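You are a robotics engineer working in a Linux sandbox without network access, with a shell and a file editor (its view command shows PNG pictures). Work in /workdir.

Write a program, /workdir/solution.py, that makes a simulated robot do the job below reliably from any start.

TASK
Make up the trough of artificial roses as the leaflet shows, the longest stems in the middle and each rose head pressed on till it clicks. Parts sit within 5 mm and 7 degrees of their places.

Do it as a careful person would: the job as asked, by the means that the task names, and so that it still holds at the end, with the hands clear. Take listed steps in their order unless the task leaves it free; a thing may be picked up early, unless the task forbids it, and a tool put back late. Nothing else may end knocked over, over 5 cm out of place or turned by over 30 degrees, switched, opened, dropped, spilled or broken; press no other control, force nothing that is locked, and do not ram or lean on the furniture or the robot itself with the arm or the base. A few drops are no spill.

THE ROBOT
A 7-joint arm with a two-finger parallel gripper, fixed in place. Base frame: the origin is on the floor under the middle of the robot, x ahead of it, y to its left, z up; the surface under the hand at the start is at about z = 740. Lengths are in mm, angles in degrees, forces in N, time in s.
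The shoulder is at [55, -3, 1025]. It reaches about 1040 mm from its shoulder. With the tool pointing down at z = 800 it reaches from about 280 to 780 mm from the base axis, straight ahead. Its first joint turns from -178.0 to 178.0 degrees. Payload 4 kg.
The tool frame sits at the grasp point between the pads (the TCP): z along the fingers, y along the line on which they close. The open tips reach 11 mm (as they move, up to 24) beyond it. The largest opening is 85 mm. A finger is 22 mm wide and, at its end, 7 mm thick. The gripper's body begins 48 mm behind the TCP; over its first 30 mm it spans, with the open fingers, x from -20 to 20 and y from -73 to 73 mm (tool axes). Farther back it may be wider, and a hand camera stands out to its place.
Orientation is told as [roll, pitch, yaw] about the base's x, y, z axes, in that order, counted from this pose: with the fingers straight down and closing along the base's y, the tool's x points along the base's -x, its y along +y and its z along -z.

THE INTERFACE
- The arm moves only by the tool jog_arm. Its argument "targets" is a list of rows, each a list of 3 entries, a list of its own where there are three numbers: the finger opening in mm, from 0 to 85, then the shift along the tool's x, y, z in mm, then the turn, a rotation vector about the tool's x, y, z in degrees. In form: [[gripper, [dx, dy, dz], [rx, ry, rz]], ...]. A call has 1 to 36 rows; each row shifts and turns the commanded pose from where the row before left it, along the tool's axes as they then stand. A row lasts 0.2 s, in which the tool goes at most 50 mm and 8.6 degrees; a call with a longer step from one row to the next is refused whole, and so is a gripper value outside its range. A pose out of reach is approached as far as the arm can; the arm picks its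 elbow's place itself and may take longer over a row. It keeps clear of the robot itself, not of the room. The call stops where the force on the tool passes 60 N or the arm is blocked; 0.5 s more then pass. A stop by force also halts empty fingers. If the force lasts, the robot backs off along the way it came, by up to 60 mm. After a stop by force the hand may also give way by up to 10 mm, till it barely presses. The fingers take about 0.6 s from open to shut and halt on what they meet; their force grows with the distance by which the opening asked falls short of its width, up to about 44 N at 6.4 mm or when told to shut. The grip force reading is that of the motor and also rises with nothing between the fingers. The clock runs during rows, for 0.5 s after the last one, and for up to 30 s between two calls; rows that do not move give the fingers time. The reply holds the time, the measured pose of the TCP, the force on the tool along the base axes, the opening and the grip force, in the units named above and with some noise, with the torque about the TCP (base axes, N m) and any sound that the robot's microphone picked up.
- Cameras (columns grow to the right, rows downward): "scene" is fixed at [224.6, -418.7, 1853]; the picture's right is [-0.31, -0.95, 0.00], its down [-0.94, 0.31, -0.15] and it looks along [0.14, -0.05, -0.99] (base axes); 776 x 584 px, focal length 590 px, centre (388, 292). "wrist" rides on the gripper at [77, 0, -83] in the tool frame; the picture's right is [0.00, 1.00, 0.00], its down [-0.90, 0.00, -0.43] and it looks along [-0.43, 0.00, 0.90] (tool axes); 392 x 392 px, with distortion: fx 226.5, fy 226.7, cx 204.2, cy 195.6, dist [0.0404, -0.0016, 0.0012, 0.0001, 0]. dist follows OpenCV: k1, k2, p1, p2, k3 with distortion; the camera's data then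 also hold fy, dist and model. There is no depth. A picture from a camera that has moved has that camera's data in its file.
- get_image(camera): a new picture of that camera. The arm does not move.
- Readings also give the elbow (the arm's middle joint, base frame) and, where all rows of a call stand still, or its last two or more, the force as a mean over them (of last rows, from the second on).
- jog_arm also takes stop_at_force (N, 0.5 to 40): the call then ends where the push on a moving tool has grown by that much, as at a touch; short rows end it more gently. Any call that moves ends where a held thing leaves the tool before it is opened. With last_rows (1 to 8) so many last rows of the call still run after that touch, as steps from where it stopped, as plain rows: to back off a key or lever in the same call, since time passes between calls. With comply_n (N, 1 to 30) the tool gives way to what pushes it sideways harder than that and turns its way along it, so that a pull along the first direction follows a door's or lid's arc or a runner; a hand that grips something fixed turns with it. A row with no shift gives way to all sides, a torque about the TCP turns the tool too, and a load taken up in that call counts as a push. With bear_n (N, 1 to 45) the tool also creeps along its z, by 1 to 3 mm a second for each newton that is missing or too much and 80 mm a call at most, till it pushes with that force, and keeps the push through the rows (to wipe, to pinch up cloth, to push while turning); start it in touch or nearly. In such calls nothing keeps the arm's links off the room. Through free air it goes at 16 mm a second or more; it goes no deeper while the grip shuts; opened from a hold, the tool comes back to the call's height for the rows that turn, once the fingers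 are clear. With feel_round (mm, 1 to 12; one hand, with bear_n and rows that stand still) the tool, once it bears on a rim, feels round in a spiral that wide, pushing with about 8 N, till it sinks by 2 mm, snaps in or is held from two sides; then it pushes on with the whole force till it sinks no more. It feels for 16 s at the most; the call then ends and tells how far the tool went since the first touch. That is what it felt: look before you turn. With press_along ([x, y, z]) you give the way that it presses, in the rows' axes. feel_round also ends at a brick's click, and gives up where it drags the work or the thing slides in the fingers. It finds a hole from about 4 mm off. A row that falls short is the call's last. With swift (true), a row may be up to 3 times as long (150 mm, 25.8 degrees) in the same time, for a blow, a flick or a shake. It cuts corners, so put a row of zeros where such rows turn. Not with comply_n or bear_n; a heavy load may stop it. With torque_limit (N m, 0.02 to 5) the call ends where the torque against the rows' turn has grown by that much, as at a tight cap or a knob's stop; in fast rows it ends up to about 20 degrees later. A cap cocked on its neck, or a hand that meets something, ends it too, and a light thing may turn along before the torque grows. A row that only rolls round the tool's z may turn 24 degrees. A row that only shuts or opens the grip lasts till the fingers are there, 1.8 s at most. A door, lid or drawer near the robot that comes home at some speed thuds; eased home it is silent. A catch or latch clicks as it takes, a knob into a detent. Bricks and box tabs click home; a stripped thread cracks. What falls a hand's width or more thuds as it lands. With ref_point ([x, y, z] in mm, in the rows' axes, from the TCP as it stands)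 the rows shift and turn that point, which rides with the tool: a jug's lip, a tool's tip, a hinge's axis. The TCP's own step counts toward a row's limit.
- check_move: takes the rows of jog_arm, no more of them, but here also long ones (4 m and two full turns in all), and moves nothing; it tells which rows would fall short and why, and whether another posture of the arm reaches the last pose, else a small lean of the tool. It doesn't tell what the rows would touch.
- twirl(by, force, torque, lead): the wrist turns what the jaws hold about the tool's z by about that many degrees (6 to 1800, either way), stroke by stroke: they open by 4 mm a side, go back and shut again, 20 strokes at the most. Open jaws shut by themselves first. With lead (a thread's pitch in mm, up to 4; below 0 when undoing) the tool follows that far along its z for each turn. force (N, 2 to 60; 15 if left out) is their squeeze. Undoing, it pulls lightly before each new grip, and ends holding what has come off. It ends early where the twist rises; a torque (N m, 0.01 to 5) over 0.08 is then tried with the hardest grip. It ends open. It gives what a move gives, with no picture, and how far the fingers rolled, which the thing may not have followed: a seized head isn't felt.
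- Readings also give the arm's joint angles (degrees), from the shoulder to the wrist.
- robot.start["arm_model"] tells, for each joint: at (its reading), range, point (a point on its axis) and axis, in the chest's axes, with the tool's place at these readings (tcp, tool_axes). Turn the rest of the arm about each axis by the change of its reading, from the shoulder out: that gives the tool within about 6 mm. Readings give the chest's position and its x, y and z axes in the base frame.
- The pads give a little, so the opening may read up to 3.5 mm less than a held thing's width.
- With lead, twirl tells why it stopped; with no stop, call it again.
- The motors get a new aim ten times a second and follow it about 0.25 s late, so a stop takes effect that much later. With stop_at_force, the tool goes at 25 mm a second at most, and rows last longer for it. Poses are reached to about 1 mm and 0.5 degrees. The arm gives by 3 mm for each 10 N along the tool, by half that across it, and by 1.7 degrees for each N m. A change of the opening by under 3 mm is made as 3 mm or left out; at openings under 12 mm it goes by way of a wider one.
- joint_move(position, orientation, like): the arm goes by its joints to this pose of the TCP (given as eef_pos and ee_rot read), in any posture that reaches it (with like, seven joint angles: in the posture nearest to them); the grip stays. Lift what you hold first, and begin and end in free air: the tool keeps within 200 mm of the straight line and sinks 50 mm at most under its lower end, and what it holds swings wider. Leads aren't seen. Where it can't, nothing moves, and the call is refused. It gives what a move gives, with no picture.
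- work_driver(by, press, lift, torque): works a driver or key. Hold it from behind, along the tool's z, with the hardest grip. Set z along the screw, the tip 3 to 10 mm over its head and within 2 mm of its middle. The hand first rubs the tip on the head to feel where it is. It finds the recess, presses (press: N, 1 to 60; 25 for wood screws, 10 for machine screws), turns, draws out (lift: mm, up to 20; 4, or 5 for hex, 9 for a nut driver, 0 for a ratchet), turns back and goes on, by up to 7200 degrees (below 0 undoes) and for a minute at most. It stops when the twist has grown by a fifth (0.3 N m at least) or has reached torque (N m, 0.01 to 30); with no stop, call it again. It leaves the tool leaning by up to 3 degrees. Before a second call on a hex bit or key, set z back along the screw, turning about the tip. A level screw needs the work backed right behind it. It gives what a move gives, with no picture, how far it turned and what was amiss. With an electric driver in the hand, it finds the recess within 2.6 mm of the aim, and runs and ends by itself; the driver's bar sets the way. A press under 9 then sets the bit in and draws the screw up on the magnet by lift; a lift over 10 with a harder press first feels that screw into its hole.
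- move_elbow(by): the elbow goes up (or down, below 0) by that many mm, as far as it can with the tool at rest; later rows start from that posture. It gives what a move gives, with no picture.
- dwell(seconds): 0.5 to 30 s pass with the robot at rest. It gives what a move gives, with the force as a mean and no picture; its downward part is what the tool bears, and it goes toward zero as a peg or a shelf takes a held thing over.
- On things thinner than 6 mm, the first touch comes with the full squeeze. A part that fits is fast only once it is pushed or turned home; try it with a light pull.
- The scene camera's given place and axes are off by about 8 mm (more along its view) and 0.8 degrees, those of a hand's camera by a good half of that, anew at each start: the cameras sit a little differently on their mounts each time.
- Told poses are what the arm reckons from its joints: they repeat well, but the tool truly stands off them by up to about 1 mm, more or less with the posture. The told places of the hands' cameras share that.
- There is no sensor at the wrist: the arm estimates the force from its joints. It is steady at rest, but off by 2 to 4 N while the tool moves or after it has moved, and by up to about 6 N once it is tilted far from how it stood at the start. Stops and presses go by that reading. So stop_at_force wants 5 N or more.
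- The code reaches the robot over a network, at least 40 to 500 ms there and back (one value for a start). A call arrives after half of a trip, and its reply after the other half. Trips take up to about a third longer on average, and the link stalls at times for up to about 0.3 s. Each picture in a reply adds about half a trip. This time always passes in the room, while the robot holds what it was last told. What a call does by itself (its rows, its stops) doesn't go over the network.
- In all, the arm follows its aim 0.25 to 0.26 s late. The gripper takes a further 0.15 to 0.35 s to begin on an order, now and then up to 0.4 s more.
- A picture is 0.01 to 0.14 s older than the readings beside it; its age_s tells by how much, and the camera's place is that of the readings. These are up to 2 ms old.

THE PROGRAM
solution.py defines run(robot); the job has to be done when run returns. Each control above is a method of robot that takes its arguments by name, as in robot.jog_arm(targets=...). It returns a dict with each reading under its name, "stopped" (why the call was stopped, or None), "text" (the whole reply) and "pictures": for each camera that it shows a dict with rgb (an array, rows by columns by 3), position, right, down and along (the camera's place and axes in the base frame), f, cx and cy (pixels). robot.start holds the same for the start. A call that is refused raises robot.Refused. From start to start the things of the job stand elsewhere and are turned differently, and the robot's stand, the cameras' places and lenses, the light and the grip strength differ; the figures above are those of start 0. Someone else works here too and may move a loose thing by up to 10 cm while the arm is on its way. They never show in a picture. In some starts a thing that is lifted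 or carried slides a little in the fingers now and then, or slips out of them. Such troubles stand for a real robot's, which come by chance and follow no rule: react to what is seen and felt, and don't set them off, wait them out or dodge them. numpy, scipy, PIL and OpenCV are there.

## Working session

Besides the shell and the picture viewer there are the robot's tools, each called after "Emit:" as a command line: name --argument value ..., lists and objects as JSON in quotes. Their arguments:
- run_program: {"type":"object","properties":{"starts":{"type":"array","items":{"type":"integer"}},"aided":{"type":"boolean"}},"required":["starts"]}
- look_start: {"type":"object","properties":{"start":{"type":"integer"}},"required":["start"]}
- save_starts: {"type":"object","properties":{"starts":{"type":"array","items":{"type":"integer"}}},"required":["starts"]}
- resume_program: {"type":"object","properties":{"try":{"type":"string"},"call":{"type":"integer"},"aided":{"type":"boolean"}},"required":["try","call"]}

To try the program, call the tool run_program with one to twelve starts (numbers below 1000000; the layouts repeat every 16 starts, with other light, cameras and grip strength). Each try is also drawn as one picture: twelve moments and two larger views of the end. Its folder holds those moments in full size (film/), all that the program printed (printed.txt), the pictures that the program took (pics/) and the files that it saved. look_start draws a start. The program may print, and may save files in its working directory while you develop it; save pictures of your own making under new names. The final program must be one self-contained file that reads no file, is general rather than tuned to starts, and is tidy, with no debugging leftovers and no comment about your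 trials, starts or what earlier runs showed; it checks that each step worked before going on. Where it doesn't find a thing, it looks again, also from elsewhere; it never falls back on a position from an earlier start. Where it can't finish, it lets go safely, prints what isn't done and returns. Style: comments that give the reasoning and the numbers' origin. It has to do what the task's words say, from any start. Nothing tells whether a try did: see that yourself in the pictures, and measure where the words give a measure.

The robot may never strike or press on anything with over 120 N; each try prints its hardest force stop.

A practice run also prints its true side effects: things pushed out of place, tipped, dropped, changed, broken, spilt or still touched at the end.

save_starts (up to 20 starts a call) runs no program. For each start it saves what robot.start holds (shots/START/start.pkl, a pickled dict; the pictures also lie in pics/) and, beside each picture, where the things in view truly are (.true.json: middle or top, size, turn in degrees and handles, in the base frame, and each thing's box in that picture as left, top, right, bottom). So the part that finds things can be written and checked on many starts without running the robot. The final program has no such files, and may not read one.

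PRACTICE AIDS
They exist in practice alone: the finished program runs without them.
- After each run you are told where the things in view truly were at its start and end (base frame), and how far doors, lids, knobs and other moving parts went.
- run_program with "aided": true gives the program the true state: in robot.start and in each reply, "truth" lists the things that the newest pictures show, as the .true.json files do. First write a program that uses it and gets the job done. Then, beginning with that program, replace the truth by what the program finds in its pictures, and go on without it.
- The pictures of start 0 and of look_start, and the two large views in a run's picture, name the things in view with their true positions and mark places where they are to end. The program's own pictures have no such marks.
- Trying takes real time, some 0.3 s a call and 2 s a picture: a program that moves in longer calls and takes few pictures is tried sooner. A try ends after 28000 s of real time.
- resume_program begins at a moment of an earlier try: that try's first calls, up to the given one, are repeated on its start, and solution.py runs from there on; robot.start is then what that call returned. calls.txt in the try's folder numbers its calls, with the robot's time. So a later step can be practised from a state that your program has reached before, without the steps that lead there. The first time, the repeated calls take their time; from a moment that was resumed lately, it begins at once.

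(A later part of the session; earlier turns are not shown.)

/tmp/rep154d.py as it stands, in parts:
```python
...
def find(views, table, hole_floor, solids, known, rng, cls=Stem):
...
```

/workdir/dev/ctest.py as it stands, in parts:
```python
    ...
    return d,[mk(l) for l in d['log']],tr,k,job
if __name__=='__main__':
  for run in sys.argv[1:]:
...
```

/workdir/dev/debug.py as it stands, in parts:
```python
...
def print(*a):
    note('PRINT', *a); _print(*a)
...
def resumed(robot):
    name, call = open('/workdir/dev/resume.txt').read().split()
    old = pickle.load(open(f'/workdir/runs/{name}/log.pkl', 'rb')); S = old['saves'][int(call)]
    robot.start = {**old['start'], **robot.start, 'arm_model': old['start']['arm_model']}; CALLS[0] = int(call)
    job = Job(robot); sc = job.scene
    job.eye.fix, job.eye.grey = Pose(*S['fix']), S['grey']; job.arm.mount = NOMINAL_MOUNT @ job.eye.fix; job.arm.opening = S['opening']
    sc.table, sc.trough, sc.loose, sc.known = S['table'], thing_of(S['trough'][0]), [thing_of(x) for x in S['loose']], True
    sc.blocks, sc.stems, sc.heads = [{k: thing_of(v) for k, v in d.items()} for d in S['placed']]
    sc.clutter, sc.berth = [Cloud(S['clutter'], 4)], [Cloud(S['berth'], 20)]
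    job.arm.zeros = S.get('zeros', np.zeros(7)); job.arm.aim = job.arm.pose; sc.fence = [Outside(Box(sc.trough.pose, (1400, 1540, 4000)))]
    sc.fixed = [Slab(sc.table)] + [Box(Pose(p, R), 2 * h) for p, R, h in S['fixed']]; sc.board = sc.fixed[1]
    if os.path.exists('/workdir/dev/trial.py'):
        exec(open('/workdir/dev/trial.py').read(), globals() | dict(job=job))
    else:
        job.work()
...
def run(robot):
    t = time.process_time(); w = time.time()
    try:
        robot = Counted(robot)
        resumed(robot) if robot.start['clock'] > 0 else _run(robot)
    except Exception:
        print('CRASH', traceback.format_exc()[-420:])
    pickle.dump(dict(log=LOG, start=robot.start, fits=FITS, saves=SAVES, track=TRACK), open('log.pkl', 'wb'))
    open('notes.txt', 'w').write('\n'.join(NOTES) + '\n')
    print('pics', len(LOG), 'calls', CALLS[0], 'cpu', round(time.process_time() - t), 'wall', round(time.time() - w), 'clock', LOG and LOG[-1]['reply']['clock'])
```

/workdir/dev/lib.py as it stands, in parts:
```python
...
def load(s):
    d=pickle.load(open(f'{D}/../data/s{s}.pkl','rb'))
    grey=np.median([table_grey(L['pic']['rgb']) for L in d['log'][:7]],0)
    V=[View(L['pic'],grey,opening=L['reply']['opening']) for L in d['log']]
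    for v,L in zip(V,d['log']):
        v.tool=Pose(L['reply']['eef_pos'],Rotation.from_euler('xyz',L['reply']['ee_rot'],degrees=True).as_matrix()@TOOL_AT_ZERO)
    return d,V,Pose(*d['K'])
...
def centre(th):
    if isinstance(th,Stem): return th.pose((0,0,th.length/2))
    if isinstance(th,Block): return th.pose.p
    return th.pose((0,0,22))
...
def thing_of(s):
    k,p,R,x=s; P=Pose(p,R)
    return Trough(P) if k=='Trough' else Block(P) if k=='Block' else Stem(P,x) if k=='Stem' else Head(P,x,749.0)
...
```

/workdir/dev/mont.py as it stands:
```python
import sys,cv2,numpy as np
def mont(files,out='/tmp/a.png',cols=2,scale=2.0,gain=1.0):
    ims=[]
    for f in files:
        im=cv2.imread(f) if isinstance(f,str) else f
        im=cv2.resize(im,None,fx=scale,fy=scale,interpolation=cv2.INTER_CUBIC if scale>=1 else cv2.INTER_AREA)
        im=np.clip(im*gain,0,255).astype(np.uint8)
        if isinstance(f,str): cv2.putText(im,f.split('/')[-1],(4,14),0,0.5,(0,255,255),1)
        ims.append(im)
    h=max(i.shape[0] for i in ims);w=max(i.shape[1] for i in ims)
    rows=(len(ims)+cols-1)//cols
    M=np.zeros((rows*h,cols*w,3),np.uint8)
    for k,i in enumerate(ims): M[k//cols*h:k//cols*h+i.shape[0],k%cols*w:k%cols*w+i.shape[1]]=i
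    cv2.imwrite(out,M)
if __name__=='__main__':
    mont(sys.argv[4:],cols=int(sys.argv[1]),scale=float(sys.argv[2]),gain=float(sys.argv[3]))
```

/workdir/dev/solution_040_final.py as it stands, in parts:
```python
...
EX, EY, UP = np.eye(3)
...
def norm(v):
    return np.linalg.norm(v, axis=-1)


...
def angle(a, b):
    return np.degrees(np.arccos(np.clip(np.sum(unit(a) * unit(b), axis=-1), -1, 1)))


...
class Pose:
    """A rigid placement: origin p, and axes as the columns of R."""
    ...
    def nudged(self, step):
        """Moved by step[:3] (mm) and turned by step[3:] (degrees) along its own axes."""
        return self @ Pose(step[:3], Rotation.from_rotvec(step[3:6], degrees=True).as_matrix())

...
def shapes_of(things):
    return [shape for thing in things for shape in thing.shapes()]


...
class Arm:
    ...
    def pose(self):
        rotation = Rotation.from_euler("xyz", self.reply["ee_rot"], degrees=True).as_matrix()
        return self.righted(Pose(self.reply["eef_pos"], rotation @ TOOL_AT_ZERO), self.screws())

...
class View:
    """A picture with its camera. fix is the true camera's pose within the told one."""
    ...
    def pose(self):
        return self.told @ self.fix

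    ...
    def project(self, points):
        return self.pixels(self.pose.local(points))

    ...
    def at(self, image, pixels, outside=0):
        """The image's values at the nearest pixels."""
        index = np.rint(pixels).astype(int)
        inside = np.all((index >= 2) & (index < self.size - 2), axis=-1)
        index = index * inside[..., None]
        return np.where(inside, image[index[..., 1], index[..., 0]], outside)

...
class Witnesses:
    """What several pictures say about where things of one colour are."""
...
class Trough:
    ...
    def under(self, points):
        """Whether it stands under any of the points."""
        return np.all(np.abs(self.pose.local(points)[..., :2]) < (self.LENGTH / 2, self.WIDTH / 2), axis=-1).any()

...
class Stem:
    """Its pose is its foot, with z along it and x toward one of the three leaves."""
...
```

View /tmp/a.png

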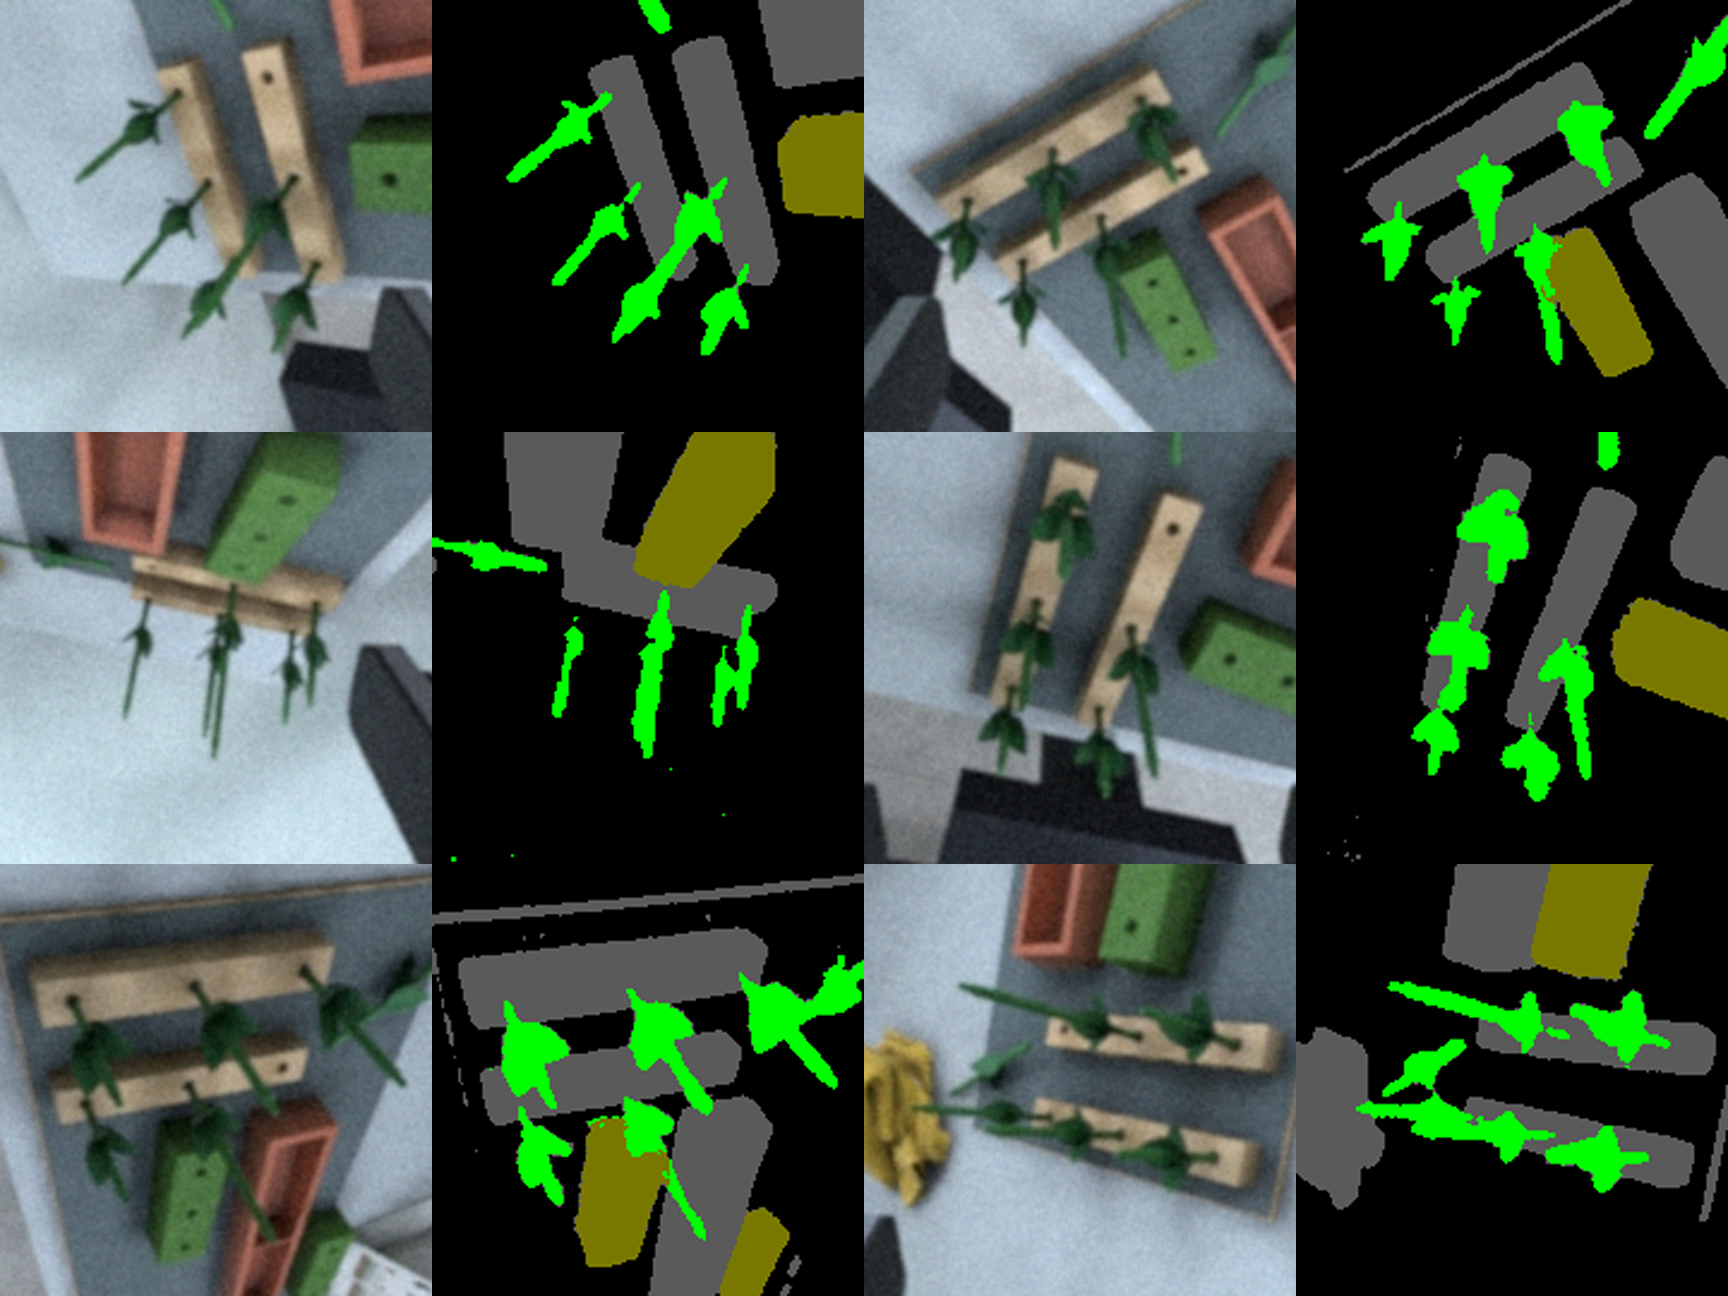

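```bash
cd /workdir && nproc && ls runs/*/log.pkl | wc -l && ls runs/*/log.pkl | sed 's/runs\///; s/_start.*//' | sort | uniq -c | tr '\n' ' '; du -sh runs; cat > /tmp/mkbench.py <<'E'
import sys; sys.path.insert(0,'/workdir/dev')
from lib import *
out=[]; seen=set()
for f in sorted(glob.glob('/workdir/runs/*/log.pkl'))[::-1]:
    name=f.split('/')[-2]; st=name.split('_')[1]
    if st in seen: continue
    try:
        d=pickle.load(open(f,'rb'))
        if d['start']['clock']>0 or not d['start'].get('truth') or 'zeros' not in d['log'][0] or not d['saves']: continue
        log=d['log']; al=[np.array(l['pic']['along']) for l in log[:25]]
        if not all(angle(al[i],al[i+k])<1.5 for i in (1,4,7) for k in (1,2)): continue
        S=d['saves'][min(d['saves'])]
        # stem pictures: from 13 on till the first triple
        end=next(i for i in range(14,len(al)-2) if angle(al[i],al[i+1])<1.5 and angle(al[i],al[i+2])<1.5)
        seen.add(st)
        out.append(dict(name=name,log=[{k:l[k] for k in ('pic','screws')} for l in log[:end]],S=S,truth=[t for t in d['start']['truth'] if 'stem' in t['name']],
                        later=[t for t in log[end-1]['truth'] or [] if 'stem' in t['name']]))
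        print(name,end,len(out[-1]['truth']),[t['tilt'] for t in out[-1]['truth']],flush=True)
    except Exception as e: print(name,'ERR',repr(e)[:80])
pickle.dump(out,open('/tmp/bench.pkl','wb'))
E
python3 /tmp/mkbench.py
```

```text
2
144
      1 004       1 005       1 006       2 007       6 008       1 009       8 010       3 013       2 014       6 015       8 016       1 017       1 018       6 019       1 020      12 021       1 022       1 023      12 024       1 025       1 026       1 027       1 028       1 029      12 030      12 031      12 032      12 033       6 034       3 035       4 037       1 038       1 039       2 041 16G	runs
041_start154 17 6 [0, 2, 101, 2, 2, 0]
041_start146 17 6 [0, 2, 0, 2, 2, 0]
037_start138 17 6 [0, 2, 101, 2, 2, 0]
037_start137 17 6 [81, 2, 0, 2, 2, 0]
037_start133 17 6 [81, 88, 0, 0, 81, 81]
035_start101 17 6 [81, 88, 0, 0, 81, 81]
034_start100 17 6 [0, 2, 101, 2, 90, 78]
033_start112 17 6 [0, 2, 0, 2, 2, 0]
033_start103 17 6 [0, 2, 0, 2, 2, 0]
032_start128 17 6 [0, 2, 0, 2, 2, 0]
032_start127 17 6 [0, 2, 0, 2, 2, 0]
032_start126 17 6 [0, 2, 4, 96, 2, 0]
032_start124 17 6 [0, 2, 101, 90, 81, 81]
032_start122 17 6 [0, 2, 101, 2, 2, 0]
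032_start121 17 6 [81, 2, 0, 2, 2, 0]
031_start120 ERR IndexError('list index out of range')
010_start11 ERR IndexError('list index out of range')
006_start1 ERR TypeError('list indices must be integers or slices, not str')
005_start0 ERR TypeError('list indices must be integers or slices, not str')
004_start0 ERR TypeError('list indices must be integers or slices, not str')
```

```bash
cd /workdir && cat > /tmp/mkbench.py <<'E'
import sys; sys.path.insert(0,'/workdir/dev')
from lib import *
out=[]; seen={}
for f in sorted(glob.glob('/workdir/runs/*/log.pkl'))[::-1]:
    name=f.split('/')[-2]; st=name.split('_')[1]
    if seen.get(st,0)>=2 or name<'016': continue
    try:
        d=pickle.load(open(f,'rb'))
        if d['start']['clock']>0 or 'zeros' not in d['log'][0] or not d['saves']: print(name,'skip'); continue
        log=d['log']; al=[np.array(l['pic']['along']) for l in log[:45]]
        a=next(a for a in (0,1,2,3,4) if all(angle(al[a+i],al[a+i+k])<1.5 for i in (1,4,7) for k in (1,2)))
        S=d['saves'][min(d['saves'])]
        end=next(i for i in range(a+14,len(al)-2) if angle(al[i],al[i+1])<1.5 and angle(al[i],al[i+2])<1.5)
        seen[st]=seen.get(st,0)+1
        first=min(d['saves']); early=[n for n in open(f[:-7]+'notes.txt') if 'PRINT' in n and int(n[1:].split('|')[0])<=first]
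        out.append(dict(name=name,log=[{k:l[k] for k in ('pic','screws')} for l in log[a:end]],S=S,early=early))
        print(name,a,end-a,[round(angle(s[2][:,2],UP)) for s in S['loose'] if s[0]=='Stem'],early,flush=True)
    except Exception as e: print(name,'ERR',repr(e)[:80])
pickle.dump(out,open('/tmp/bench.pkl','wb'))
E
python3 /tmp/mkbench.py | grep -v skip
```

```text
041_start154 0 17 [102, 2, 2, 2, 0, 1] []
041_start146 0 17 [2, 2, 0, 2, 0, 0] []
037_start138 0 17 [102, 2, 2, 2, 0, 1] []
037_start137 0 17 [2, 2, 2, 0, 81, 0] []
037_start136 1 17 [73, 102, 2, 2, 0, 0] []
037_start133 0 17 [81, 89, 0, 1, 82, 81] []
035_start111 1 17 [2, 0, 2, 2, 0, 0] []
035_start106 1 17 [2, 102, 2, 2, 0, 0] []
035_start101 0 17 [88, 81, 81, 1, 0, 82] []
034_start130 1 17 [2, 0, 2, 2, 0, 1] []
034_start114 1 17 [0, 0, 2, 2, 2, 0] []
034_start111 1 17 [1, 1, 2, 1, 0, 1] []
034_start106 1 17 [102, 2, 2, 2, 0, 0] []
034_start101 0 17 [1, 81, 0, 89, 82, 81] []
034_start100 0 17 [101, 2, 90, 2, 77, 0] []
033_start130 1 17 [0, 0, 2, 2, 2, 0] []
033_start113 3 17 [0, 0, 2, 2, 0, 0] []
033_start112 0 17 [0, 2, 1, 3, 2, 1] []
033_start109 1 17 [81, 102, 2, 2, 0, 1] []
033_start107 3 17 [0, 2, 2, 2, 0, 0] []
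033_start105 3 17 [0, 2, 2, 2, 81, 0] []
033_start104 2 17 [102, 74, 2, 2, 0, 0] []
033_start103 0 17 [2, 2, 0, 2, 0, 0] []
033_start102 1 17 [106, 2, 2, 0, 0, 0] []
033_start100 0 17 [101, 77, 2, 89, 2, 0] []
032_start129 1 17 [1, 0, 2, 2, 0, 1] []
032_start128 0 17 [0, 3, 2, 2, 0, 0] []
032_start127 0 17 [0, 2, 2, 2, 1, 1] []
032_start126 0 17 [4, 96, 2, 2, 1, 0] []
032_start124 0 17 [90, 102, 81, 2, 81, 0] []
032_start123 1 17 [2, 0, 2, 2, 0, 0] []
032_start122 0 17 [102, 2, 2, 2, 0, 0] []
032_start121 0 17 [2, 2, 0, 2, 81, 0] []
032_start120 1 17 [74, 102, 2, 2, 0, 0] []
032_start119 2 17 [0, 2, 2, 2, 0, 0] []
032_start11 1 17 [2, 0, 2, 2, 0, 0] []
031_start125 1 17 [81, 102, 2, 2, 0, 0] []
031_start121 0 17 [3, 0, 2, 2, 81, 0] []
031_start120 ERR IndexError('list index out of range')
031_start118 1 17 [0, 106, 2, 2, 0, 0] []
031_start117 1 17 [89, 81, 1, 0, 81, 82] []
031_start116 1 17 [89, 77, 2, 101, 2, 1] []
031_start115 2 17 [2, 82, 2, 0, 2, 81] []
031_start114 1 17 [2, 0, 2, 2, 1, 0] []
031_start113 3 17 [0, 0, 2, 2, 0, 0] []
031_start112 0 17 [2, 0, 2, 2, 0, 1] []
031_start105 3 17 [2, 0, 2, 2, 81, 0] []
```

```bash
cd /workdir && cat > /tmp/bench.py <<'E'
import sys,time; sys.path.insert(0,'/workdir/dev'); sys.path.insert(0,'/tmp')
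import os
os.environ['OMP_NUM_THREADS']=os.environ['OPENBLAS_NUM_THREADS']='1'
from lib import *
import lib
cv2.setNumThreads(1)
def cases():
    for c in pickle.load(open('/tmp/bench.pkl','rb')):
        S=c['S']; V=[]
        for l in c['log']:
            v=View(l['pic'],S['grey'],Pose(*S['fix']),85.2); v.told=Pose().nudged(S['zeros']@l['screws'])@v.told; V.append(v)
        loose=[thing_of(x) for x in S['loose']]; tr=thing_of(S['trough'][0])
        base=dict(table=S['table'],tr=tr,solids=shapes_of([tr]+[b for b in loose if isinstance(b,Block)]),ref=[s for s in loose if isinstance(s,Stem)])
        yield c['name'],[V[i] for i in (4,7,13,14,15,16)],base
        yield c['name']+'+far',[V[i] for i in (4,7,13,14,15,16,0,10,11,12)],base
        if c['name']=='041_start154': b154=base
    import rep154
    for ov,cl in (((4,7),range(13,23)),((64,67),range(70,80)),((90,93),range(96,106)),((113,116),range(119,123))):
        for n in (4,6,8,10):
            if n<=len(cl): yield f'154_{ov[0]}_{n}',[rep154.V[i] for i in list(ov)+list(cl)[:n]],b154
CAND=[]
_along=Stem.along.__func__; _refine=Stem.refine
def along(cls,*a):
    s,score=_along(cls,*a); s.score=score; return s,score
def refine(self,views,reaches=(6,4,3,2,2)):
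    q=_refine(self,views,reaches)
    if reaches==(3,2): CAND.append((self,self.score,q))
    return q
Stem.along=classmethod(along); Stem.refine=refine
def match(s,ref):
    r=min(ref,key=lambda r:norm(centre(r)-centre(s)))
    return r.length==s.length and norm(r.pose.p-s.pose.p)<6 and norm(r.top-s.top)<6, r
if __name__=='__main__':
    part,tag=int(sys.argv[1]),sys.argv[2]; rows=[]; 
    for k,(name,vs,b) in enumerate(cases()):
        if (k//2)%2!=part: continue
        CAND.clear(); t=time.time()
        hole_floor=lambda p:b['table']+(33 if b['tr'].under(p) else 13)
        found,tr=Stem.find(vs,b['table'],hole_floor,b['solids'],[],np.random.default_rng(int(sys.argv[3]) if len(sys.argv)>3 else 0))
        good=sum(match(s,b['ref'])[0] for s in found)
        rows+=[(name,match(s,b['ref'])[0],s.length,match(s,b['ref'])[1].length,round(norm(centre(s)-centre(match(s,b['ref'])[1])),1),sc/s.length,q,s in found,s.pose.z[2]>0.9) for s,sc,q in CAND]
        if good!=6 or len(found)!=6: print(name,good,len(found),len(tr),[(s.length,match(s,b['ref'])[1].length,round(angle(s.pose.z,UP))) for s in found if not match(s,b['ref'])[0]],flush=True)
    pickle.dump(rows,open(f'/tmp/rows_{tag}_{part}.pkl','wb'))
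E
cat > /tmp/rows.py <<'E'
import pickle,sys,numpy as np
R=sum((pickle.load(open(f'/tmp/rows_{sys.argv[1]}_{p}.pkl','rb')) for p in (0,1)),[])
T=[r for r in R if r[1]]; F=[r for r in R if not r[1]]
print(len(T),len(F))
for L in (125,155,185):
  for up in (0,1):
    a=np.array([(r[5],r[6]) for r in T if r[2]==L and r[8]==up and r[7]])
    if len(a): print(L,up,len(a),'score',np.percentile(a[:,0],[0,5,25,50]).round(2),'q',np.percentile(a[:,1],[0,5,25,50]).round(2))
print('true rejected',sorted({(r[0],r[2],round(float(r[5]),1),round(float(r[6]),1)) for r in T if not r[7]}))
print('false with q>0.55 & score>0.1')
for r in F:
    if r[6]>0.55 and r[5]>0.1: print('  ',r[0],r[2:5],round(r[5],2),round(r[6],2),r[7:])
E
cd /tmp && time (python3 bench.py 0 base > b0.txt & python3 bench.py 1 base > b1.txt; wait); cat b0.txt b1.txt; python3 rows.py base
```

```text
041_start154+far 5 5 2447 []
037_start138+far 4 4 6335 []
037_start136+far 4 4 7269 []
035_start111+far 5 5 4529 []
035_start101+far 5 5 5817 []
034_start114+far 5 5 3872 []
034_start100+far 5 5 4044 []
033_start103+far 5 5 3596 []
033_start100+far 5 5 4051 []
032_start126+far 5 5 3766 []
031_start112+far 4 5 4525 [(155, 185, 0)]
154_4_6 4 4 5323 []
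154_64_6 5 6 142 [(155, 185, 102)]
034_start101+far 5 5 5779 []
033_start112+far 4 5 3676 [(155, 185, 0)]
033_start107+far 5 5 3669 []
033_start104+far 6 7 1633 [(185, 185, 126)]
032_start129+far 5 5 2568 []
154_4_8 4 4 4865 []
154_4_10 4 4 6542 []
154_64_10 5 6 122 [(155, 185, 102)]
684 496
125 0 36 score [0.51 0.65 0.76 0.86] q [0.82 0.87 0.93 0.95]
125 1 160 score [0.4  0.48 0.64 0.73] q [0.69 0.74 0.81 0.85]
155 0 38 score [0.72 0.75 0.81 0.86] q [0.88 0.93 0.94 0.95]
155 1 165 score [0.41 0.52 0.71 0.75] q [0.74 0.8  0.85 0.88]
185 0 41 score [0.79 0.83 0.89 0.91] q [0.89 0.92 0.94 0.95]
185 1 163 score [0.65 0.77 0.82 0.86] q [0.79 0.81 0.87 0.9 ]
true rejected [('032_start126+far', 125, 0.4, 0.8), ('032_start127+far', 125, 0.4, 0.8), ('032_start129+far', 125, 0.3, 0.8), ('032_start129+far', 125, 0.4, 0.8), ('033_start103+far', 125, 0.2, 0.8), ('033_start103+far', 125, 0.3, 0.8), ('033_start107+far', 125, 0.2, 0.8), ('033_start107+far', 125, 0.3, 0.8), ('034_start114+far', 125, 0.4, 0.8), ('035_start111+far', 125, 0.3, 0.7), ('035_start111+far', 125, 0.4, 0.7), ('037_start138+far', 155, 0.3, 0.9), ('041_start154+far', 125, 0.2, 0.7), ('154_4_10', 155, 0.3, 0.8), ('154_4_10', 155, 0.4, 0.8), ('154_4_6', 155, 0.3, 0.8), ('154_4_8', 155, 0.4, 0.8), ('154_90_4', 125, 0.4, 0.9)]
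false with q>0.55 & score>0.1
   037_start136+far (125, 155, np.float64(23.4)) 0.3 0.75 (False, np.False_)
   037_start136+far (125, 155, np.float64(15.2)) 0.34 0.86 (False, np.True_)
   037_start136+far (125, 155, np.float64(15.2)) 0.35 0.86 (False, np.True_)
   037_start136+far (125, 155, np.float64(15.2)) 0.34 0.86 (False, np.True_)
   037_start136+far (125, 155, np.float64(15.2)) 0.35 0.86 (False, np.True_)
   037_start136+far (125, 155, np.float64(15.2)) 0.35 0.86 (False, np.True_)
   037_start136+far (125, 155, np.float64(15.2)) 0.34 0.86 (False, np.True_)
   034_start100+far (125, 185, np.float64(523.4)) 0.26 0.57 (False, np.False_)
   032_start128+far (125, 155, np.float64(17.4)) 0.17 0.58 (False, np.True_)
   032_start119+far (155, 185, np.float64(399.4)) 0.11 0.81 (False, np.False_)
   032_start119+far (155, 185, np.float64(399.4)) 0.11 0.81 (False, np.False_)
   031_start112+far (155, 185, np.float64(15.2)) 0.73 0.83 (True, np.True_)
   154_64_6 (155, 185, np.float64(13.3)) 0.93 0.97 (True, np.False_)
   041_start146+far (155, 185, np.float64(468.9)) 0.11 0.75 (False, np.False_)
   041_start146+far (155, 185, np.float64(469.0)) 0.1 0.75 (False, np.False_)
   037_start137+far (125, 185, np.float64(31.7)) 0.51 0.6 (False, np.True_)
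   034_start101+far (155, 185, np.float64(428.5)) 0.11 0.75 (False, np.False_)
   033_start112+far (155, 185, np.float64(15.1)) 0.76 0.83 (True, np.True_)
   033_start104+far (185, 185, np.float64(788.9)) 0.65 0.77 (True, np.False_)
   033_start102+far (155, 185, np.float64(458.6)) 0.12 0.75 (False, np.False_)
   033_start102+far (155, 185, np.float64(449.6)) 0.11 0.71 (False, np.False_)
   033_start102+far (155, 185, np.float64(449.6)) 0.12 0.71 (False, np.False_)
   032_start11 (125, 125, np.float64(8.3)) 0.33 0.65 (False, np.True_)
   031_start117 (185, 185, np.float64(442.2)) 0.11 0.58 (False, np.False_)
   154_64_10 (155, 185, np.float64(13.0)) 0.91 0.93 (True, np.False_)
real	6m35.106s
user	12m5.603s
sys	0m2.460s
```

```bash
cd /workdir && grep -n "Witnesses\|presence\|verdicts\|\.support" dev/parts/*.py; cat > /tmp/variants.py <<'E'
import sys,os
from bench import *
import bench
def outvote(k):
    def presence(self, points, least=2):
        v=self.verdicts(points); yes,no=np.sum(v>0,0),np.sum(v<0,0)
        return np.where(yes>=least+k*no,1,-np.int8(no>0))
    Witnesses.presence=presence
def nearest(k):
    def verdicts(self, points):
        pixels = (view.project(points) for view in self.views)
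        v=np.array([np.where(points[..., 2] > self.rim, view.at(high, at), view.at(low, at)) for view, at, (low, high) in zip(self.views, pixels, self.maps)])
        far=np.array([norm(points-view.pose.p) for view in self.views])
        # of the pictures that have a say, far ones may not veto against nearer ones
        near=np.where(v>0,far,np.inf); second=np.sort(near,0)[min(2,len(near)-1)]
        return np.where((v<0)&(far>k*second),0,v)
    Witnesses.verdicts=verdicts
tag=sys.argv[2]
if tag.startswith('out'): outvote(int(tag[3:]))
if tag.startswith('near'): nearest(float(tag[4:]))
src=open('/tmp/bench.py').read(); exec(src[src.index("if __name__"):])
E
cd /tmp && time (python3 variants.py 0 out3 > b0.txt & python3 variants.py 1 out3 > b1.txt; wait); cat b0.txt b1.txt; python3 rows.py out3
```

```text
dev/parts/30_view.py:255:class Witnesses:
dev/parts/30_view.py:268:    def verdicts(self, points):
dev/parts/30_view.py:273:    def presence(self, points, least=2):
dev/parts/30_view.py:275:        verdicts = self.verdicts(points)
dev/parts/30_view.py:276:        return np.where((verdicts < 0).any(axis=0), -1, np.int8(np.sum(verdicts > 0, axis=0) >= least))
dev/parts/50_things.py:138:    verdicts = Witnesses(views, "wood").verdicts(cells)
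dev/parts/50_things.py:139:    wood, racks = np.where((verdicts < 0).any(axis=0), -1, (verdicts > 0).mean(axis=0)), []
dev/parts/50_things.py:251:        moss, blocks = Witnesses(views, "moss").presence(cells) > 0, []
dev/parts/50_things.py:328:        shaft = np.r_[0, np.cumsum(2 * witnesses.presence(places) - 0.2)]
dev/parts/50_things.py:339:                leaves = 80 * witnesses.support(pose(blades)).mean(axis=1) - 40
dev/parts/50_things.py:409:            points.append(tried[witnesses.presence(tried) > 0])
dev/parts/50_things.py:416:        witnesses = Witnesses(views, "stem", table + 55)
dev/parts/50_things.py:422:            points = points[witnesses.presence(points, 3) > 0]
dev/parts/55_scene.py:306:        traces = Stem.traces(Witnesses(overview, "stem", self.table + 55), self.table, solids)
154_4_6 5 5 2421 []
034_start130+far 5 6 1694 [(125, 185, 5)]
638 559
125 0 38 score [0.73 0.73 0.77 0.84] q [0.82 0.85 0.92 0.95]
125 1 171 score [0.45 0.58 0.67 0.74] q [0.68 0.73 0.8  0.85]
155 0 38 score [0.72 0.76 0.82 0.85] q [0.88 0.93 0.94 0.95]
155 1 172 score [0.48 0.63 0.72 0.78] q [0.73 0.79 0.85 0.88]
185 0 45 score [0.77 0.86 0.9  0.92] q [0.88 0.89 0.94 0.95]
185 1 164 score [0.73 0.77 0.82 0.86] q [0.79 0.81 0.86 0.9 ]
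true rejected [('034_start130+far', 185, 0.3, 0.9), ('154_4_6', 125, 0.2, 0.8), ('154_64_8', 125, -0.5, 0.8)]
false with q>0.55 & score>0.1
   032_start121+far (125, 125, np.float64(5.8)) 0.52 0.58 (False, np.True_)
   032_start119+far (155, 185, np.float64(399.4)) 0.11 0.81 (False, np.False_)
   032_start119+far (155, 185, np.float64(399.4)) 0.11 0.81 (False, np.False_)
   032_start119+far (155, 185, np.float64(399.4)) 0.11 0.81 (False, np.False_)
   031_start116 (125, 155, np.float64(24.3)) 0.73 0.6 (False, np.False_)
   041_start146+far (155, 185, np.float64(468.9)) 0.11 0.75 (False, np.False_)
   041_start146+far (155, 185, np.float64(469.0)) 0.1 0.75 (False, np.False_)
   041_start146+far (155, 185, np.float64(468.9)) 0.11 0.75 (False, np.False_)
   034_start130+far (125, 185, np.float64(30.7)) 0.68 0.72 (True, np.True_)
   034_start101+far (155, 185, np.float64(428.5)) 0.11 0.76 (False, np.False_)
   033_start130+far (125, 155, np.float64(17.3)) 0.47 0.55 (False, np.True_)
   033_start112+far (155, 185, np.float64(666.5)) 0.15 0.57 (False, np.False_)
   033_start102+far (155, 185, np.float64(458.6)) 0.11 0.75 (False, np.False_)
   033_start102+far (155, 185, np.float64(449.6)) 0.11 0.71 (False, np.False_)
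real	7m4.190s
user	13m13.360s
sys	0m2.679s
```

```bash
cd /tmp && time (python3 variants.py 0 out2 > b0.txt & python3 variants.py 1 out2 > b1.txt; wait); cat b0.txt b1.txt; python3 rows.py out2 | head -9
```

```text
630 572
125 0 38 score [0.73 0.74 0.77 0.84] q [0.81 0.85 0.92 0.95]
125 1 172 score [0.49 0.58 0.67 0.73] q [0.68 0.73 0.79 0.85]
155 0 38 score [0.72 0.75 0.83 0.86] q [0.88 0.92 0.94 0.95]
155 1 172 score [0.58 0.63 0.72 0.77] q [0.73 0.8  0.84 0.88]
185 0 45 score [0.76 0.84 0.9  0.91] q [0.88 0.89 0.94 0.95]
185 1 165 score [0.73 0.77 0.82 0.86] q [0.79 0.81 0.86 0.9 ]
true rejected []
false with q>0.55 & score>0.1
real	7m29.031s
user	13m57.776s
sys	0m2.771s
```

```bash
cd /workdir && cat dev/parts/60_job.py; cat runs/040_start146/printed.txt
```

```text
# ---------------------------------------------------------------------------------------------
# Taking, carrying and letting go
# ---------------------------------------------------------------------------------------------
RISE = 50                                       # grips are reached from this far above
CLEAR = 45                                      # and left by going back this far along the fingers


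def way_up(R):
    """The steepest direction that stays between the pads."""
    return unit(UP - R[..., 2:, 1] * R[..., 1])


def raised(poses, heights=(0, 5, 10)):
    """Where a thing may be let go over these poses, so that the fingers keep off what is under it."""
    return [pose.shifted(height * UP) for height in heights for pose in poses]


class Hand:
    def __init__(self, arm, eye, scene):
        self.arm, self.eye, self.scene = arm, eye, scene
        self.held = None
        self.in_hand = None                     # the held thing's pose in the tool frame
        self.origin = self.gripped = None       # its pose and its in_hand as the fingers closed

    def _rate(self, tools, shapes, opening, width):
        """Costs of tool poses at which the fingers work between opening and width; inf if ruled out."""
        arm, p, R = self.arm, np.array([tool.p for tool in tools]), np.array([tool.R for tool in tools])
        up, back = way_up(R), -R[..., 2]
        ease = np.min([arm.ease(p + way, R) for way in (0, RISE * up, CLEAR * back)], axis=0)
        room = np.where(ease > -4, np.inf, -1)  # as a last resort, right up to the limit
        for way, gap in [(0, width)] + [(way, opening) for way in (0, 12 * up, 28 * up, RISE * up, CLEAR * back)]:
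            left = room > 0.5
            if left.any():
                room[left] = np.minimum(room[left], arm.clearance((p + way)[left], R[left], shapes, gap))
        costs = 4 * (10 - room).clip(0) + 30 * (2.5 - room).clip(0) + 1.5 * (14 - ease).clip(0) + 60 * (-ease).clip(0)
        return np.where(room > 0.5, costs, np.inf)

    def choose_end(self, thing, in_hand, ends):
        """The best of the thing's possible end poses for this grip, or the first of equals: (cost, pose)."""
        tools = [end @ in_hand.inverse() for end in ends]
        costs = self._rate(tools, self.scene.shapes(thing), thing.WIDTH + 10, thing.WIDTH)
        return costs.min(), ends[costs.argmin()]

    def choose_grip(self, thing, grips, ends, pose=None):
        """The best grip that also suits one of the end poses: (cost, grip, opening).

        With pose, the thing is thought to be there.
        """
        tools = [(pose or thing.pose) @ grip for grip, _ in grips]
        shapes, choices = self.scene.shapes(thing), []
        for narrow, opening in enumerate(thing.OPENINGS):
            costs = self._rate(tools, shapes, opening, thing.WIDTH)
            choices += [(cost + own + 12 * narrow, grip, opening) for cost, (grip, own) in zip(costs, grips)]
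        best = (np.inf, None, OPEN)
        for cost, grip, opening in sorted(choices, key=lambda choice: choice[0])[:15 if pose else 100]:
            if cost >= best[0]:
                break
            cost += self.choose_end(thing, grip.inverse(), ends)[0]
            if cost < best[0]:
                best = (cost, grip, opening)
        return best

    def take(self, name, ends):
        """Picks up the handiest loose part of that name, gripped so that it can go to one of the ends.

        A part that is awkward to grip is first laid down at a better place, and so is one that lies on it
        or leaves the fingers no room.
        """
        scene = self.scene
        for shifts_left in (3, 2, 1, 0):
            things = [thing for thing in scene.loose if thing.name == name]
            in_the_way = [thing for thing in things if scene.trough.under(thing.pose(thing.balls()[:, :3]))]
            rated = [(self.choose_grip(thing, thing.grips(), ends)[0], thing) for thing in in_the_way or things]
            cost, thing = min(rated, key=lambda pair: min(pair[0], 500) + 100 * len(scene.lying_on(pair[1])))
            if isinstance(thing, Block) and thing.pose.z[2] < 0.7:
                self.tumble(thing)
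                raise Setback(f"the {name} had to be rolled over")
            if isinstance(thing, Head) and thing.pose.z[2] < -0.9:      # it is turned over toward its x
                thing.pose = min(spins(thing.pose.p, -UP),
                                 key=lambda pose: self.choose_grip(thing, thing.holds(), [pose], pose)[0])
            # What could be shifted, where to, and up to which cost that pays.
            plans = [(other, scene.resting_places(other), np.inf) for other in scene.lying_on(thing)]
            if cost == np.inf and isinstance(thing, Head):
                plans += [(other, scene.resting_places(other), 75) for other in scene.beside(thing, 25)[:2]]
            if cost > 75:
                plans.append((thing, self._handy_places(thing, ends, cost - 25), cost - 30))
            if cost == np.inf:
                plans += [(other, scene.resting_places(other), np.inf) for other in scene.beside(thing, 60)[:2]]
            plans = [(part, places) for part, places, most in plans
                     if places and self.choose_grip(part, part.holds(), raised(places))[0] < most]
            if not (plans and shifts_left):
                break
            part, places = plans[0]
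            self.pick(part, part.holds, raised(places))
            scene.loose.append(self.lay(places))
        return self.pick(thing, thing.grips, ends)

    def tumble(self, block):
        """Rolls a block a quarter turn, so that its holes come nearer the top.

        It is set firmly on an edge at 60 degrees, where the gripper still clears the board, and tips
        the rest of the way. One that is too awkward for that is only shifted to a free place.
        """
        holes = block.pose.z
        block.pose = max((block.pose.nudged((0, 0, 0, roll, 0, 0)) for roll in (0, 90, 180, 270)),
                         key=lambda pose: pose.z[2])
        flat = self.scene.resting_places(block)
        edgewise = [place.nudged((0, 0, 6, 60 * way, 0, 0))
                    for place in flat for way in (1, -1) if way * holes @ block.pose.y > -0.5]
        if not flat:
            raise Setback(f"there is no place for the {block.name}")
        if self.choose_grip(block, block.grips(), edgewise)[1]:
            self.pick(block, block.grips, edgewise)
            end = self.choose_end(block, self.in_hand, edgewise)[1]
            self.lower([end.shifted(25 * UP), end])
            self.release()
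        else:
            self.pick(block, block.holds, raised(flat))
            self.lay(flat)

    def _handy_places(self, thing, ends, most):
        """Some free places from which taking the thing to the ends would cost less than most."""
        trial, rated = copy.copy(thing), []
        for trial.pose in self.scene.resting_places(thing):
            rated.append((self.choose_grip(thing, trial.grips(), ends, trial.pose)[0], trial.pose))
        return [place for cost, place in rated if cost < min(most, min(cost for cost, _ in rated) + 20)]

    def pick(self, thing, grips, ends):
        """Measures a loose part, takes it by the best that the function grips offers, and lifts it."""
        arm, scene = self.arm, self.scene
        views = scene.locate(thing)
        _, grip, opening = self.choose_grip(thing, grips(), ends)
        if grip is None:
            raise Setback(f"the {thing.name} can't be reached")
        tool = thing.pose @ grip
        up = way_up(tool.R)
        arm.grip(opening)
        arm.travel(tool.shifted(RISE * up), scene.roomy())
        # The arm's error differs by a millimetre between postures, so this picture counts most.
        scene.measure(thing, views + 3 * [self.eye.snap()])
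        tool = thing.pose @ grip
        arm.line(tool.shifted(RISE * up))
        if arm.line(tool, 5, stop_at_force=7):
            arm.line(tool.shifted(RISE * up))
            raise Setback(f"the hand met something on its way to the {thing.name}")
        arm.grip(0)
        if not self._fills(thing):
            arm.grip(opening)
            arm.line(tool.shifted(RISE * up))
            raise Setback(f"the fingers did not close on the {thing.name}")
        scene.loose.remove(thing)
        self.held, self.origin, self.gripped = thing, thing.pose, grip.inverse()
        thing.on_peg = False
        self._hold(self.gripped)
        if arm.line(tool.shifted(40 * up), 10):
            raise Setback(f"the {thing.name} did not come up")
        return thing

    def _fills(self, thing):
        """Whether the opening fits the thing; the pads give 3.5, and a block held aslant reads wider."""
        return -4 < self.arm.gap - thing.WIDTH < 6

    def _hold(self, in_hand):
        balls = self.held.balls()
        self.in_hand, self.arm.load = in_hand, np.c_[in_hand(balls[:, :3]), balls[:, 3]]

    def sight(self, target, marks, end):
        """Two pictures of the target's marks from beside the pose end, which also gauge the held thing.

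        With the hand turned as it will be there, the arm's own errors are the same, and drop out.
        """
        arm, scene, thing = self.arm, self.scene, self.held
        shapes, screens = scene.roomy(), scene.shapes(target)
        greens = shapes_of(t for t in scene.loose + scene.placed if isinstance(t, (Block, Stem)) and t is not target)
        greens += target.shapes()[1:]           # a stem's leaves
        ends = [end.shifted(reach * heading(a)) for reach in (55, 80) for a in range(0, 360, 30)]
        costs = []
        for pose in ends:
            thing.pose, tool = pose, pose @ self.in_hand.inverse()
            view, p, R = self.eye.foresee(tool), tool.p[None], tool.R[None]
            unseen = ~view.shows(view.project(marks)) | hidden(marks, view.pose.p, screens + thing.shapes())
            # Green on green gives no edges: follow the lines of sight on beyond the points.
            past = [points + 12 * unit(points - view.pose.p) for points in (marks, thing.tips())]
            muddled = sum(hidden(points, 2 * points - view.pose.p, greens, 300).mean() for points in past)
            free = arm.ease(p, R)[0] > 1 and arm.clearance(p, R, shapes, load=arm.load)[0] > 10
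            costs.append(3 * unseen.mean() + 3 * muddled + norm(pose.p - end.p) / 200 if free else np.inf)
        sides = [self.eye.foresee(pose @ self.in_hand.inverse()).pose.p - marks.mean(axis=0) for pose in ends]
        pairs = [(costs[i] + 1.1 * costs[j] - min(angle(level(sides[i]), level(sides[j])), 70) / 35, i, j)
                 for i, j in itertools.permutations(range(len(ends)), 2)]
        cost, *chosen = min(pairs)
        if cost == np.inf:
            raise Setback(f"there is no room beside the {target.name}")
        views = []
        for k in chosen:
            arm.travel(ends[k] @ self.in_hand.inverse(), shapes)
            views.append(self.eye.snap())
            self.gauge(views[-1])
        return views

    def gauge(self, view, screens=()):
        """Measures how the thing sits now.

        A shift along the camera's line of sight does not show. So each measure starts from the
        grip, and expects what happens there: the thing slides the way it hangs, now or as it was
        lifted, and a block that has met something turns between the pads.
        """
        thing, tool, view = self.held, view.tool, copy.copy(view)
        thing.screens, view.screens = list(screens), []
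        up = way_up(tool.R)
        hang = Pose(tool.p, axes(up, np.cross(tool.y, up)))
        across = 0.7 + 2.5 * norm(level(tool.R @ self.gripped.R @ self.origin.R[2]))
        best = (0.3, tool @ self.in_hand)
        for pivot, slide in itertools.product(thing.PIVOTS, (0, 8)):
            thing.pose = (tool.nudged((0, 0, 0, 0, pivot, 0)) @ self.gripped).shifted(-slide * up)
            agreed = fit(thing, [view], (12, 8, 5, 3, 3, 2), (across, 0.7, 4, 0.7, 0.4 * len(thing.PIVOTS), 0.7), hang)
            if agreed > best[0] + 0.05:
                best = (agreed, thing.pose)
            if agreed > 0.55:
                break
        thing.pose = best[1]
        self._hold(tool.inverse() @ thing.pose)
        return best[0]

    def suppose(self, offset):
        """Takes the thing to sit that far off along the pads, where pictures tell least.

        That is for after a second miss: one alone may come from a slide, which the next pictures show.
        """
        self._hold(self.in_hand.shifted(offset * unit(np.cross(EY, self.arm.aim.R[2]))))

    def lower(self, path, force=7):
        """Takes the held thing through the poses of a path until it bears; gives the height that is left."""
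        arm, tools = self.arm, [pose @ self.in_hand.inverse() for pose in path]
        arm.travel(tools[0].shifted(8 * UP), self.scene.shapes())
        self.eye.snap()                         # for where the tool truly is, to half a millimetre
        arm.line(tools[0])
        rows = [row for a, b in zip(tools, tools[1:]) for row in a.steps_to(b, 3, 1.5) + [b, b]]
        arm.follow(rows, stop_at_force=force)
        if not self._fills(self.held):
            raise Setback(f"the {self.held.name} has slipped out")
        return (arm.pose.p - tools[-1].p)[2]

    def back_off(self, height):
        self.arm.line(self.arm.aim.shifted(height * UP), 10)

    def lay(self, places):
        """Sets the held thing down at the best of these poses."""
        cost, end = self.choose_end(self.held, self.in_hand, raised(places))
        if cost == np.inf:
            raise Setback(f"there is no place for the {self.held.name}")
        self.lower([end.shifted(25 * UP), end])
        thing = self.release()
        thing.pose = min(places, key=lambda place: norm(place.p - end.p) + norm(place.turn_to(end)))
        thing.surface = self.scene.surface(end.p)
        return thing

    def put_back(self):
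        """Sets down what is still held: where it came from, or else on a free place."""
        if self.held:
            self.arm.grip(0)
        for back in (True, False):
            if self.held and self._fills(self.held):
                with contextlib.suppress(Setback):
                    self.lay([self.origin] if back else self.scene.resting_places(self.held))
        self.held = self.arm.load = None
        self.arm.grip(OPEN)

    def release(self):
        """Opens and lifts the hand clear; gives the thing."""
        arm, thing = self.arm, self.held
        thing.pose, self.held, arm.load = arm.pose @ self.in_hand, None, None
        arm.grip(thing.WIDTH + 10)
        arm.follow([arm.aim])
        arm.line(arm.aim.shifted(-CLEAR * arm.aim.z), 10)
        return thing

    def right(self, head, end):
        """Holds a head that sits on its stem and swings it to the pose end, if the fingers have room."""
        arm = self.arm
        _, grip, opening = self.choose_grip(head, head.holds(), [end])
        if grip is None:
            return
        tool = head.pose @ grip
        arm.grip(opening)
        arm.travel(tool.shifted(RISE * way_up(tool.R)), self.scene.roomy())
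        self.eye.snap()
        if not arm.line(tool, 5, stop_at_force=7):
            arm.grip(0)
            arm.follow(arm.aim.steps_to(end @ grip, 1, 6) + 2 * [end @ grip])
            arm.grip(opening)
            arm.follow([arm.aim])
        arm.line(arm.aim.shifted(-CLEAR * tool.z), 10)


# ---------------------------------------------------------------------------------------------
# The job
# ---------------------------------------------------------------------------------------------
def spins(place, z=UP):
    """Poses at a place for a round thing, turned every way."""
    return [Pose(place, axes(z, heading(a))) for a in range(0, 360, 15)]


class Job:
    def __init__(self, robot):
        self.arm = Arm(robot)
        self.eye = Eye(robot, self.arm)
        self.scene = Scene(self.arm, self.eye)
        self.hand = Hand(self.arm, self.eye, self.scene)
        self.plumb = set()                      # the holes whose finished roses have been checked
        self.rightings_left = [3] * 6

    def seat_block(self, bay):
        scene, hand, trough = self.scene, self.hand, self.scene.trough

        def ends():
            return raised(scene.seats(bay), (10, 14, 18))    # the fingers have to stay over the rim

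        block = hand.take(Block.name, ends())
        for _ in range(3):
            end = hand.choose_end(block, hand.in_hand, ends())[1]
            views = hand.sight(trough, trough.landmarks(bay), end.shifted(65 * UP))
            before = trough.pose
            scene.track_trough(bay, views)
            end = trough.pose @ before.inverse() @ end
            # Sliding the trough takes 5 N. A block that catches turns in the fingers, which only a picture tells.
            hand.lower(trough.way_in(bay, end), force=14)
            hand.gauge(self.eye.snap(), trough.shapes())
            if trough.pose.local(block.corners() - 50 * block.pose.z)[:, 2].max() < -4:
                break
            hand.back_off(50)
        else:
            raise Setback("the block does not go into its bay")
        hand.release()
        block.pose, scene.blocks[bay] = max(scene.seats(bay), key=lambda seat: seat.x @ end.x), block
        scene.confirm(block)

    def plant_stem(self, hole):
        scene, hand, trough = self.scene, self.hand, self.scene.trough
        stem = hand.take(STEMS[hole], spins(scene.hole(hole)))
        for offset in (0, 0, 4, -4, 8, -8):     # a hole catches the foot from 3.5 off
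            end = hand.choose_end(stem, hand.in_hand, spins(scene.hole(hole)))[1]
            scene.track_trough(hole // 3, hand.sight(trough, trough.landmarks(hole // 3), end.shifted(60 * UP)))
            hand.suppose(offset)
            end = Pose(scene.hole(hole), axes(UP, end.x))
            if hand.lower([end.shifted(40 * UP), end]) < 15:
                break
            hand.back_off(30)
        else:
            raise Setback("the stem does not go into its hole")
        hand.release()
        stem.pose, scene.stems[hole] = end, stem
        try:
            scene.measure_lean(hole)
        except Setback:
            scene.forget(stem)
            raise

    def press_head(self, hole):
        arm, scene, hand, stem = self.arm, self.scene, self.hand, self.scene.stems[hole]
        head = hand.take(HEADS[hole], spins(stem.top - Head.SOCKET * UP))
        for offset in (0, 0, 3, -3, 5, -5):
            end = hand.choose_end(head, hand.in_hand, spins(stem.top - Head.SOCKET * UP))[1]
            marks = stem.pose([6 * heading(a) + (stem.length - z) * UP for a in range(0, 360, 90) for z in (4, 20)])
            scene.measure_lean(hole, hand.sight(stem, marks, end.shifted(32 * UP)))
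            hand.suppose(offset)
            end = Pose(stem.top - Head.SOCKET * stem.pose.z, axes(stem.pose.z, end.x))
            arm.sounds = ""
            if 3 < hand.lower([end.shifted(16 * end.z), end.shifted(-4 * end.z)]) < 9:
                break
            hand.back_off(20)
        else:
            raise Setback("the head does not go onto its stem")
        # A stem has 2 degrees of play in its hole. It is set plumb, so that the push runs along it.
        stem.pose = Pose(scene.hole(hole), axes(UP, stem.pose.x))
        end = Pose(stem.top - Head.SOCKET * UP, axes(UP, end.x))
        tool = end @ hand.in_hand.inverse()

        def push(height):
            arm.line(Pose(level(tool.p) + height * UP, tool.R), 1)

        # The arm yields, so each step adds some 3 N. The click takes about 20 N, and from 45 N the
        # head would slide in the fingers. It is 2 mm from home at the touch.
        touch = arm.pose.p[2]
        for depth in np.arange(7, 45, 2.5):
            push(touch - depth)
            if "snap" in arm.sounds or arm.force[2] > 36 or arm.pose.p[2] < touch - 6:
                break
        push(arm.pose.p[2] + 0.3)
        if "snap" not in arm.sounds:
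            raise Setback("the head does not click")
        hand.release()
        head.pose, scene.heads[hole] = end, head
        scene.confirm(head)

    def set_plumb(self, hole):
        """A jolt may have swung a rose over by its play, up to 6 mm at the head. Then it is stood up again."""
        scene, stem, head = self.scene, self.scene.stems[hole], self.scene.heads[hole]
        scene.measure_lean(hole)
        head.pose = stem.pose.nudged((0, 0, stem.length - Head.SOCKET, 0, 0, 0))
        plumb = Pose(scene.hole(hole) + (stem.length - Head.SOCKET) * UP, axes(UP, head.pose.x))
        astray = norm(head.pose((0, 0, 22)) - plumb((0, 0, 22)))
        if astray < (3 if self.rightings_left[hole] else 5):    # 5 are allowed, and the measure is good to 2
            self.plumb.add(hole)
        elif self.rightings_left[hole]:
            self.rightings_left[hole] -= 1
            self.plumb -= {hole - 1, hole + 1}                  # they may get a jolt in turn
            self.hand.right(head, plumb)
        else:
            raise Setback(f"the {head.name} stands {astray:.1f} mm out of plumb")

    def steps(self):
        """What is left to do, in the leaflet's order: the steps, their places and what they are about."""
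        scene, holes = self.scene, (0, 5, 1, 4, 2, 3)
        return ([(self.seat_block, bay, Block.name) for bay in (0, 1) if bay not in scene.blocks]
                + [(self.plant_stem, hole, STEMS[hole]) for hole in holes if hole not in scene.stems]
                + [(self.press_head, hole, HEADS[hole]) for hole in holes if hole not in scene.heads]
                + [(self.set_plumb, hole, f"the check of rose {hole + 1}")
                   for hole in range(6) if hole not in self.plumb])

    def work(self):
        """Gives up after six setbacks in a row that no further part in its place has made good."""
        scene, setbacks, fewest = self.scene, 0, len(self.steps())
        while self.steps() and setbacks < 6:
            try:
                if not scene.known:
                    scene.survey()
                step, place, _ = self.steps()[0]
                step(place)
                if len(self.steps()) < fewest:
                    setbacks, fewest = 0, len(self.steps())
                if not self.steps():
                    scene.review()
            except Setback as setback:
                print(f"Setback: {setback}.")
                setbacks, scene.known = setbacks + 1, False
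                self.hand.put_back()
        if not scene.known:
            with contextlib.suppress(Setback):
                scene.withdraw()
        left = [name for _, _, name in self.steps()]
        print(f"Not done: {', '.join(left)}." if left else "The trough is made up.")


def run(robot):
    Job(robot).work()
Setback: the stem does not go into its hole.
The trough is made up.
```

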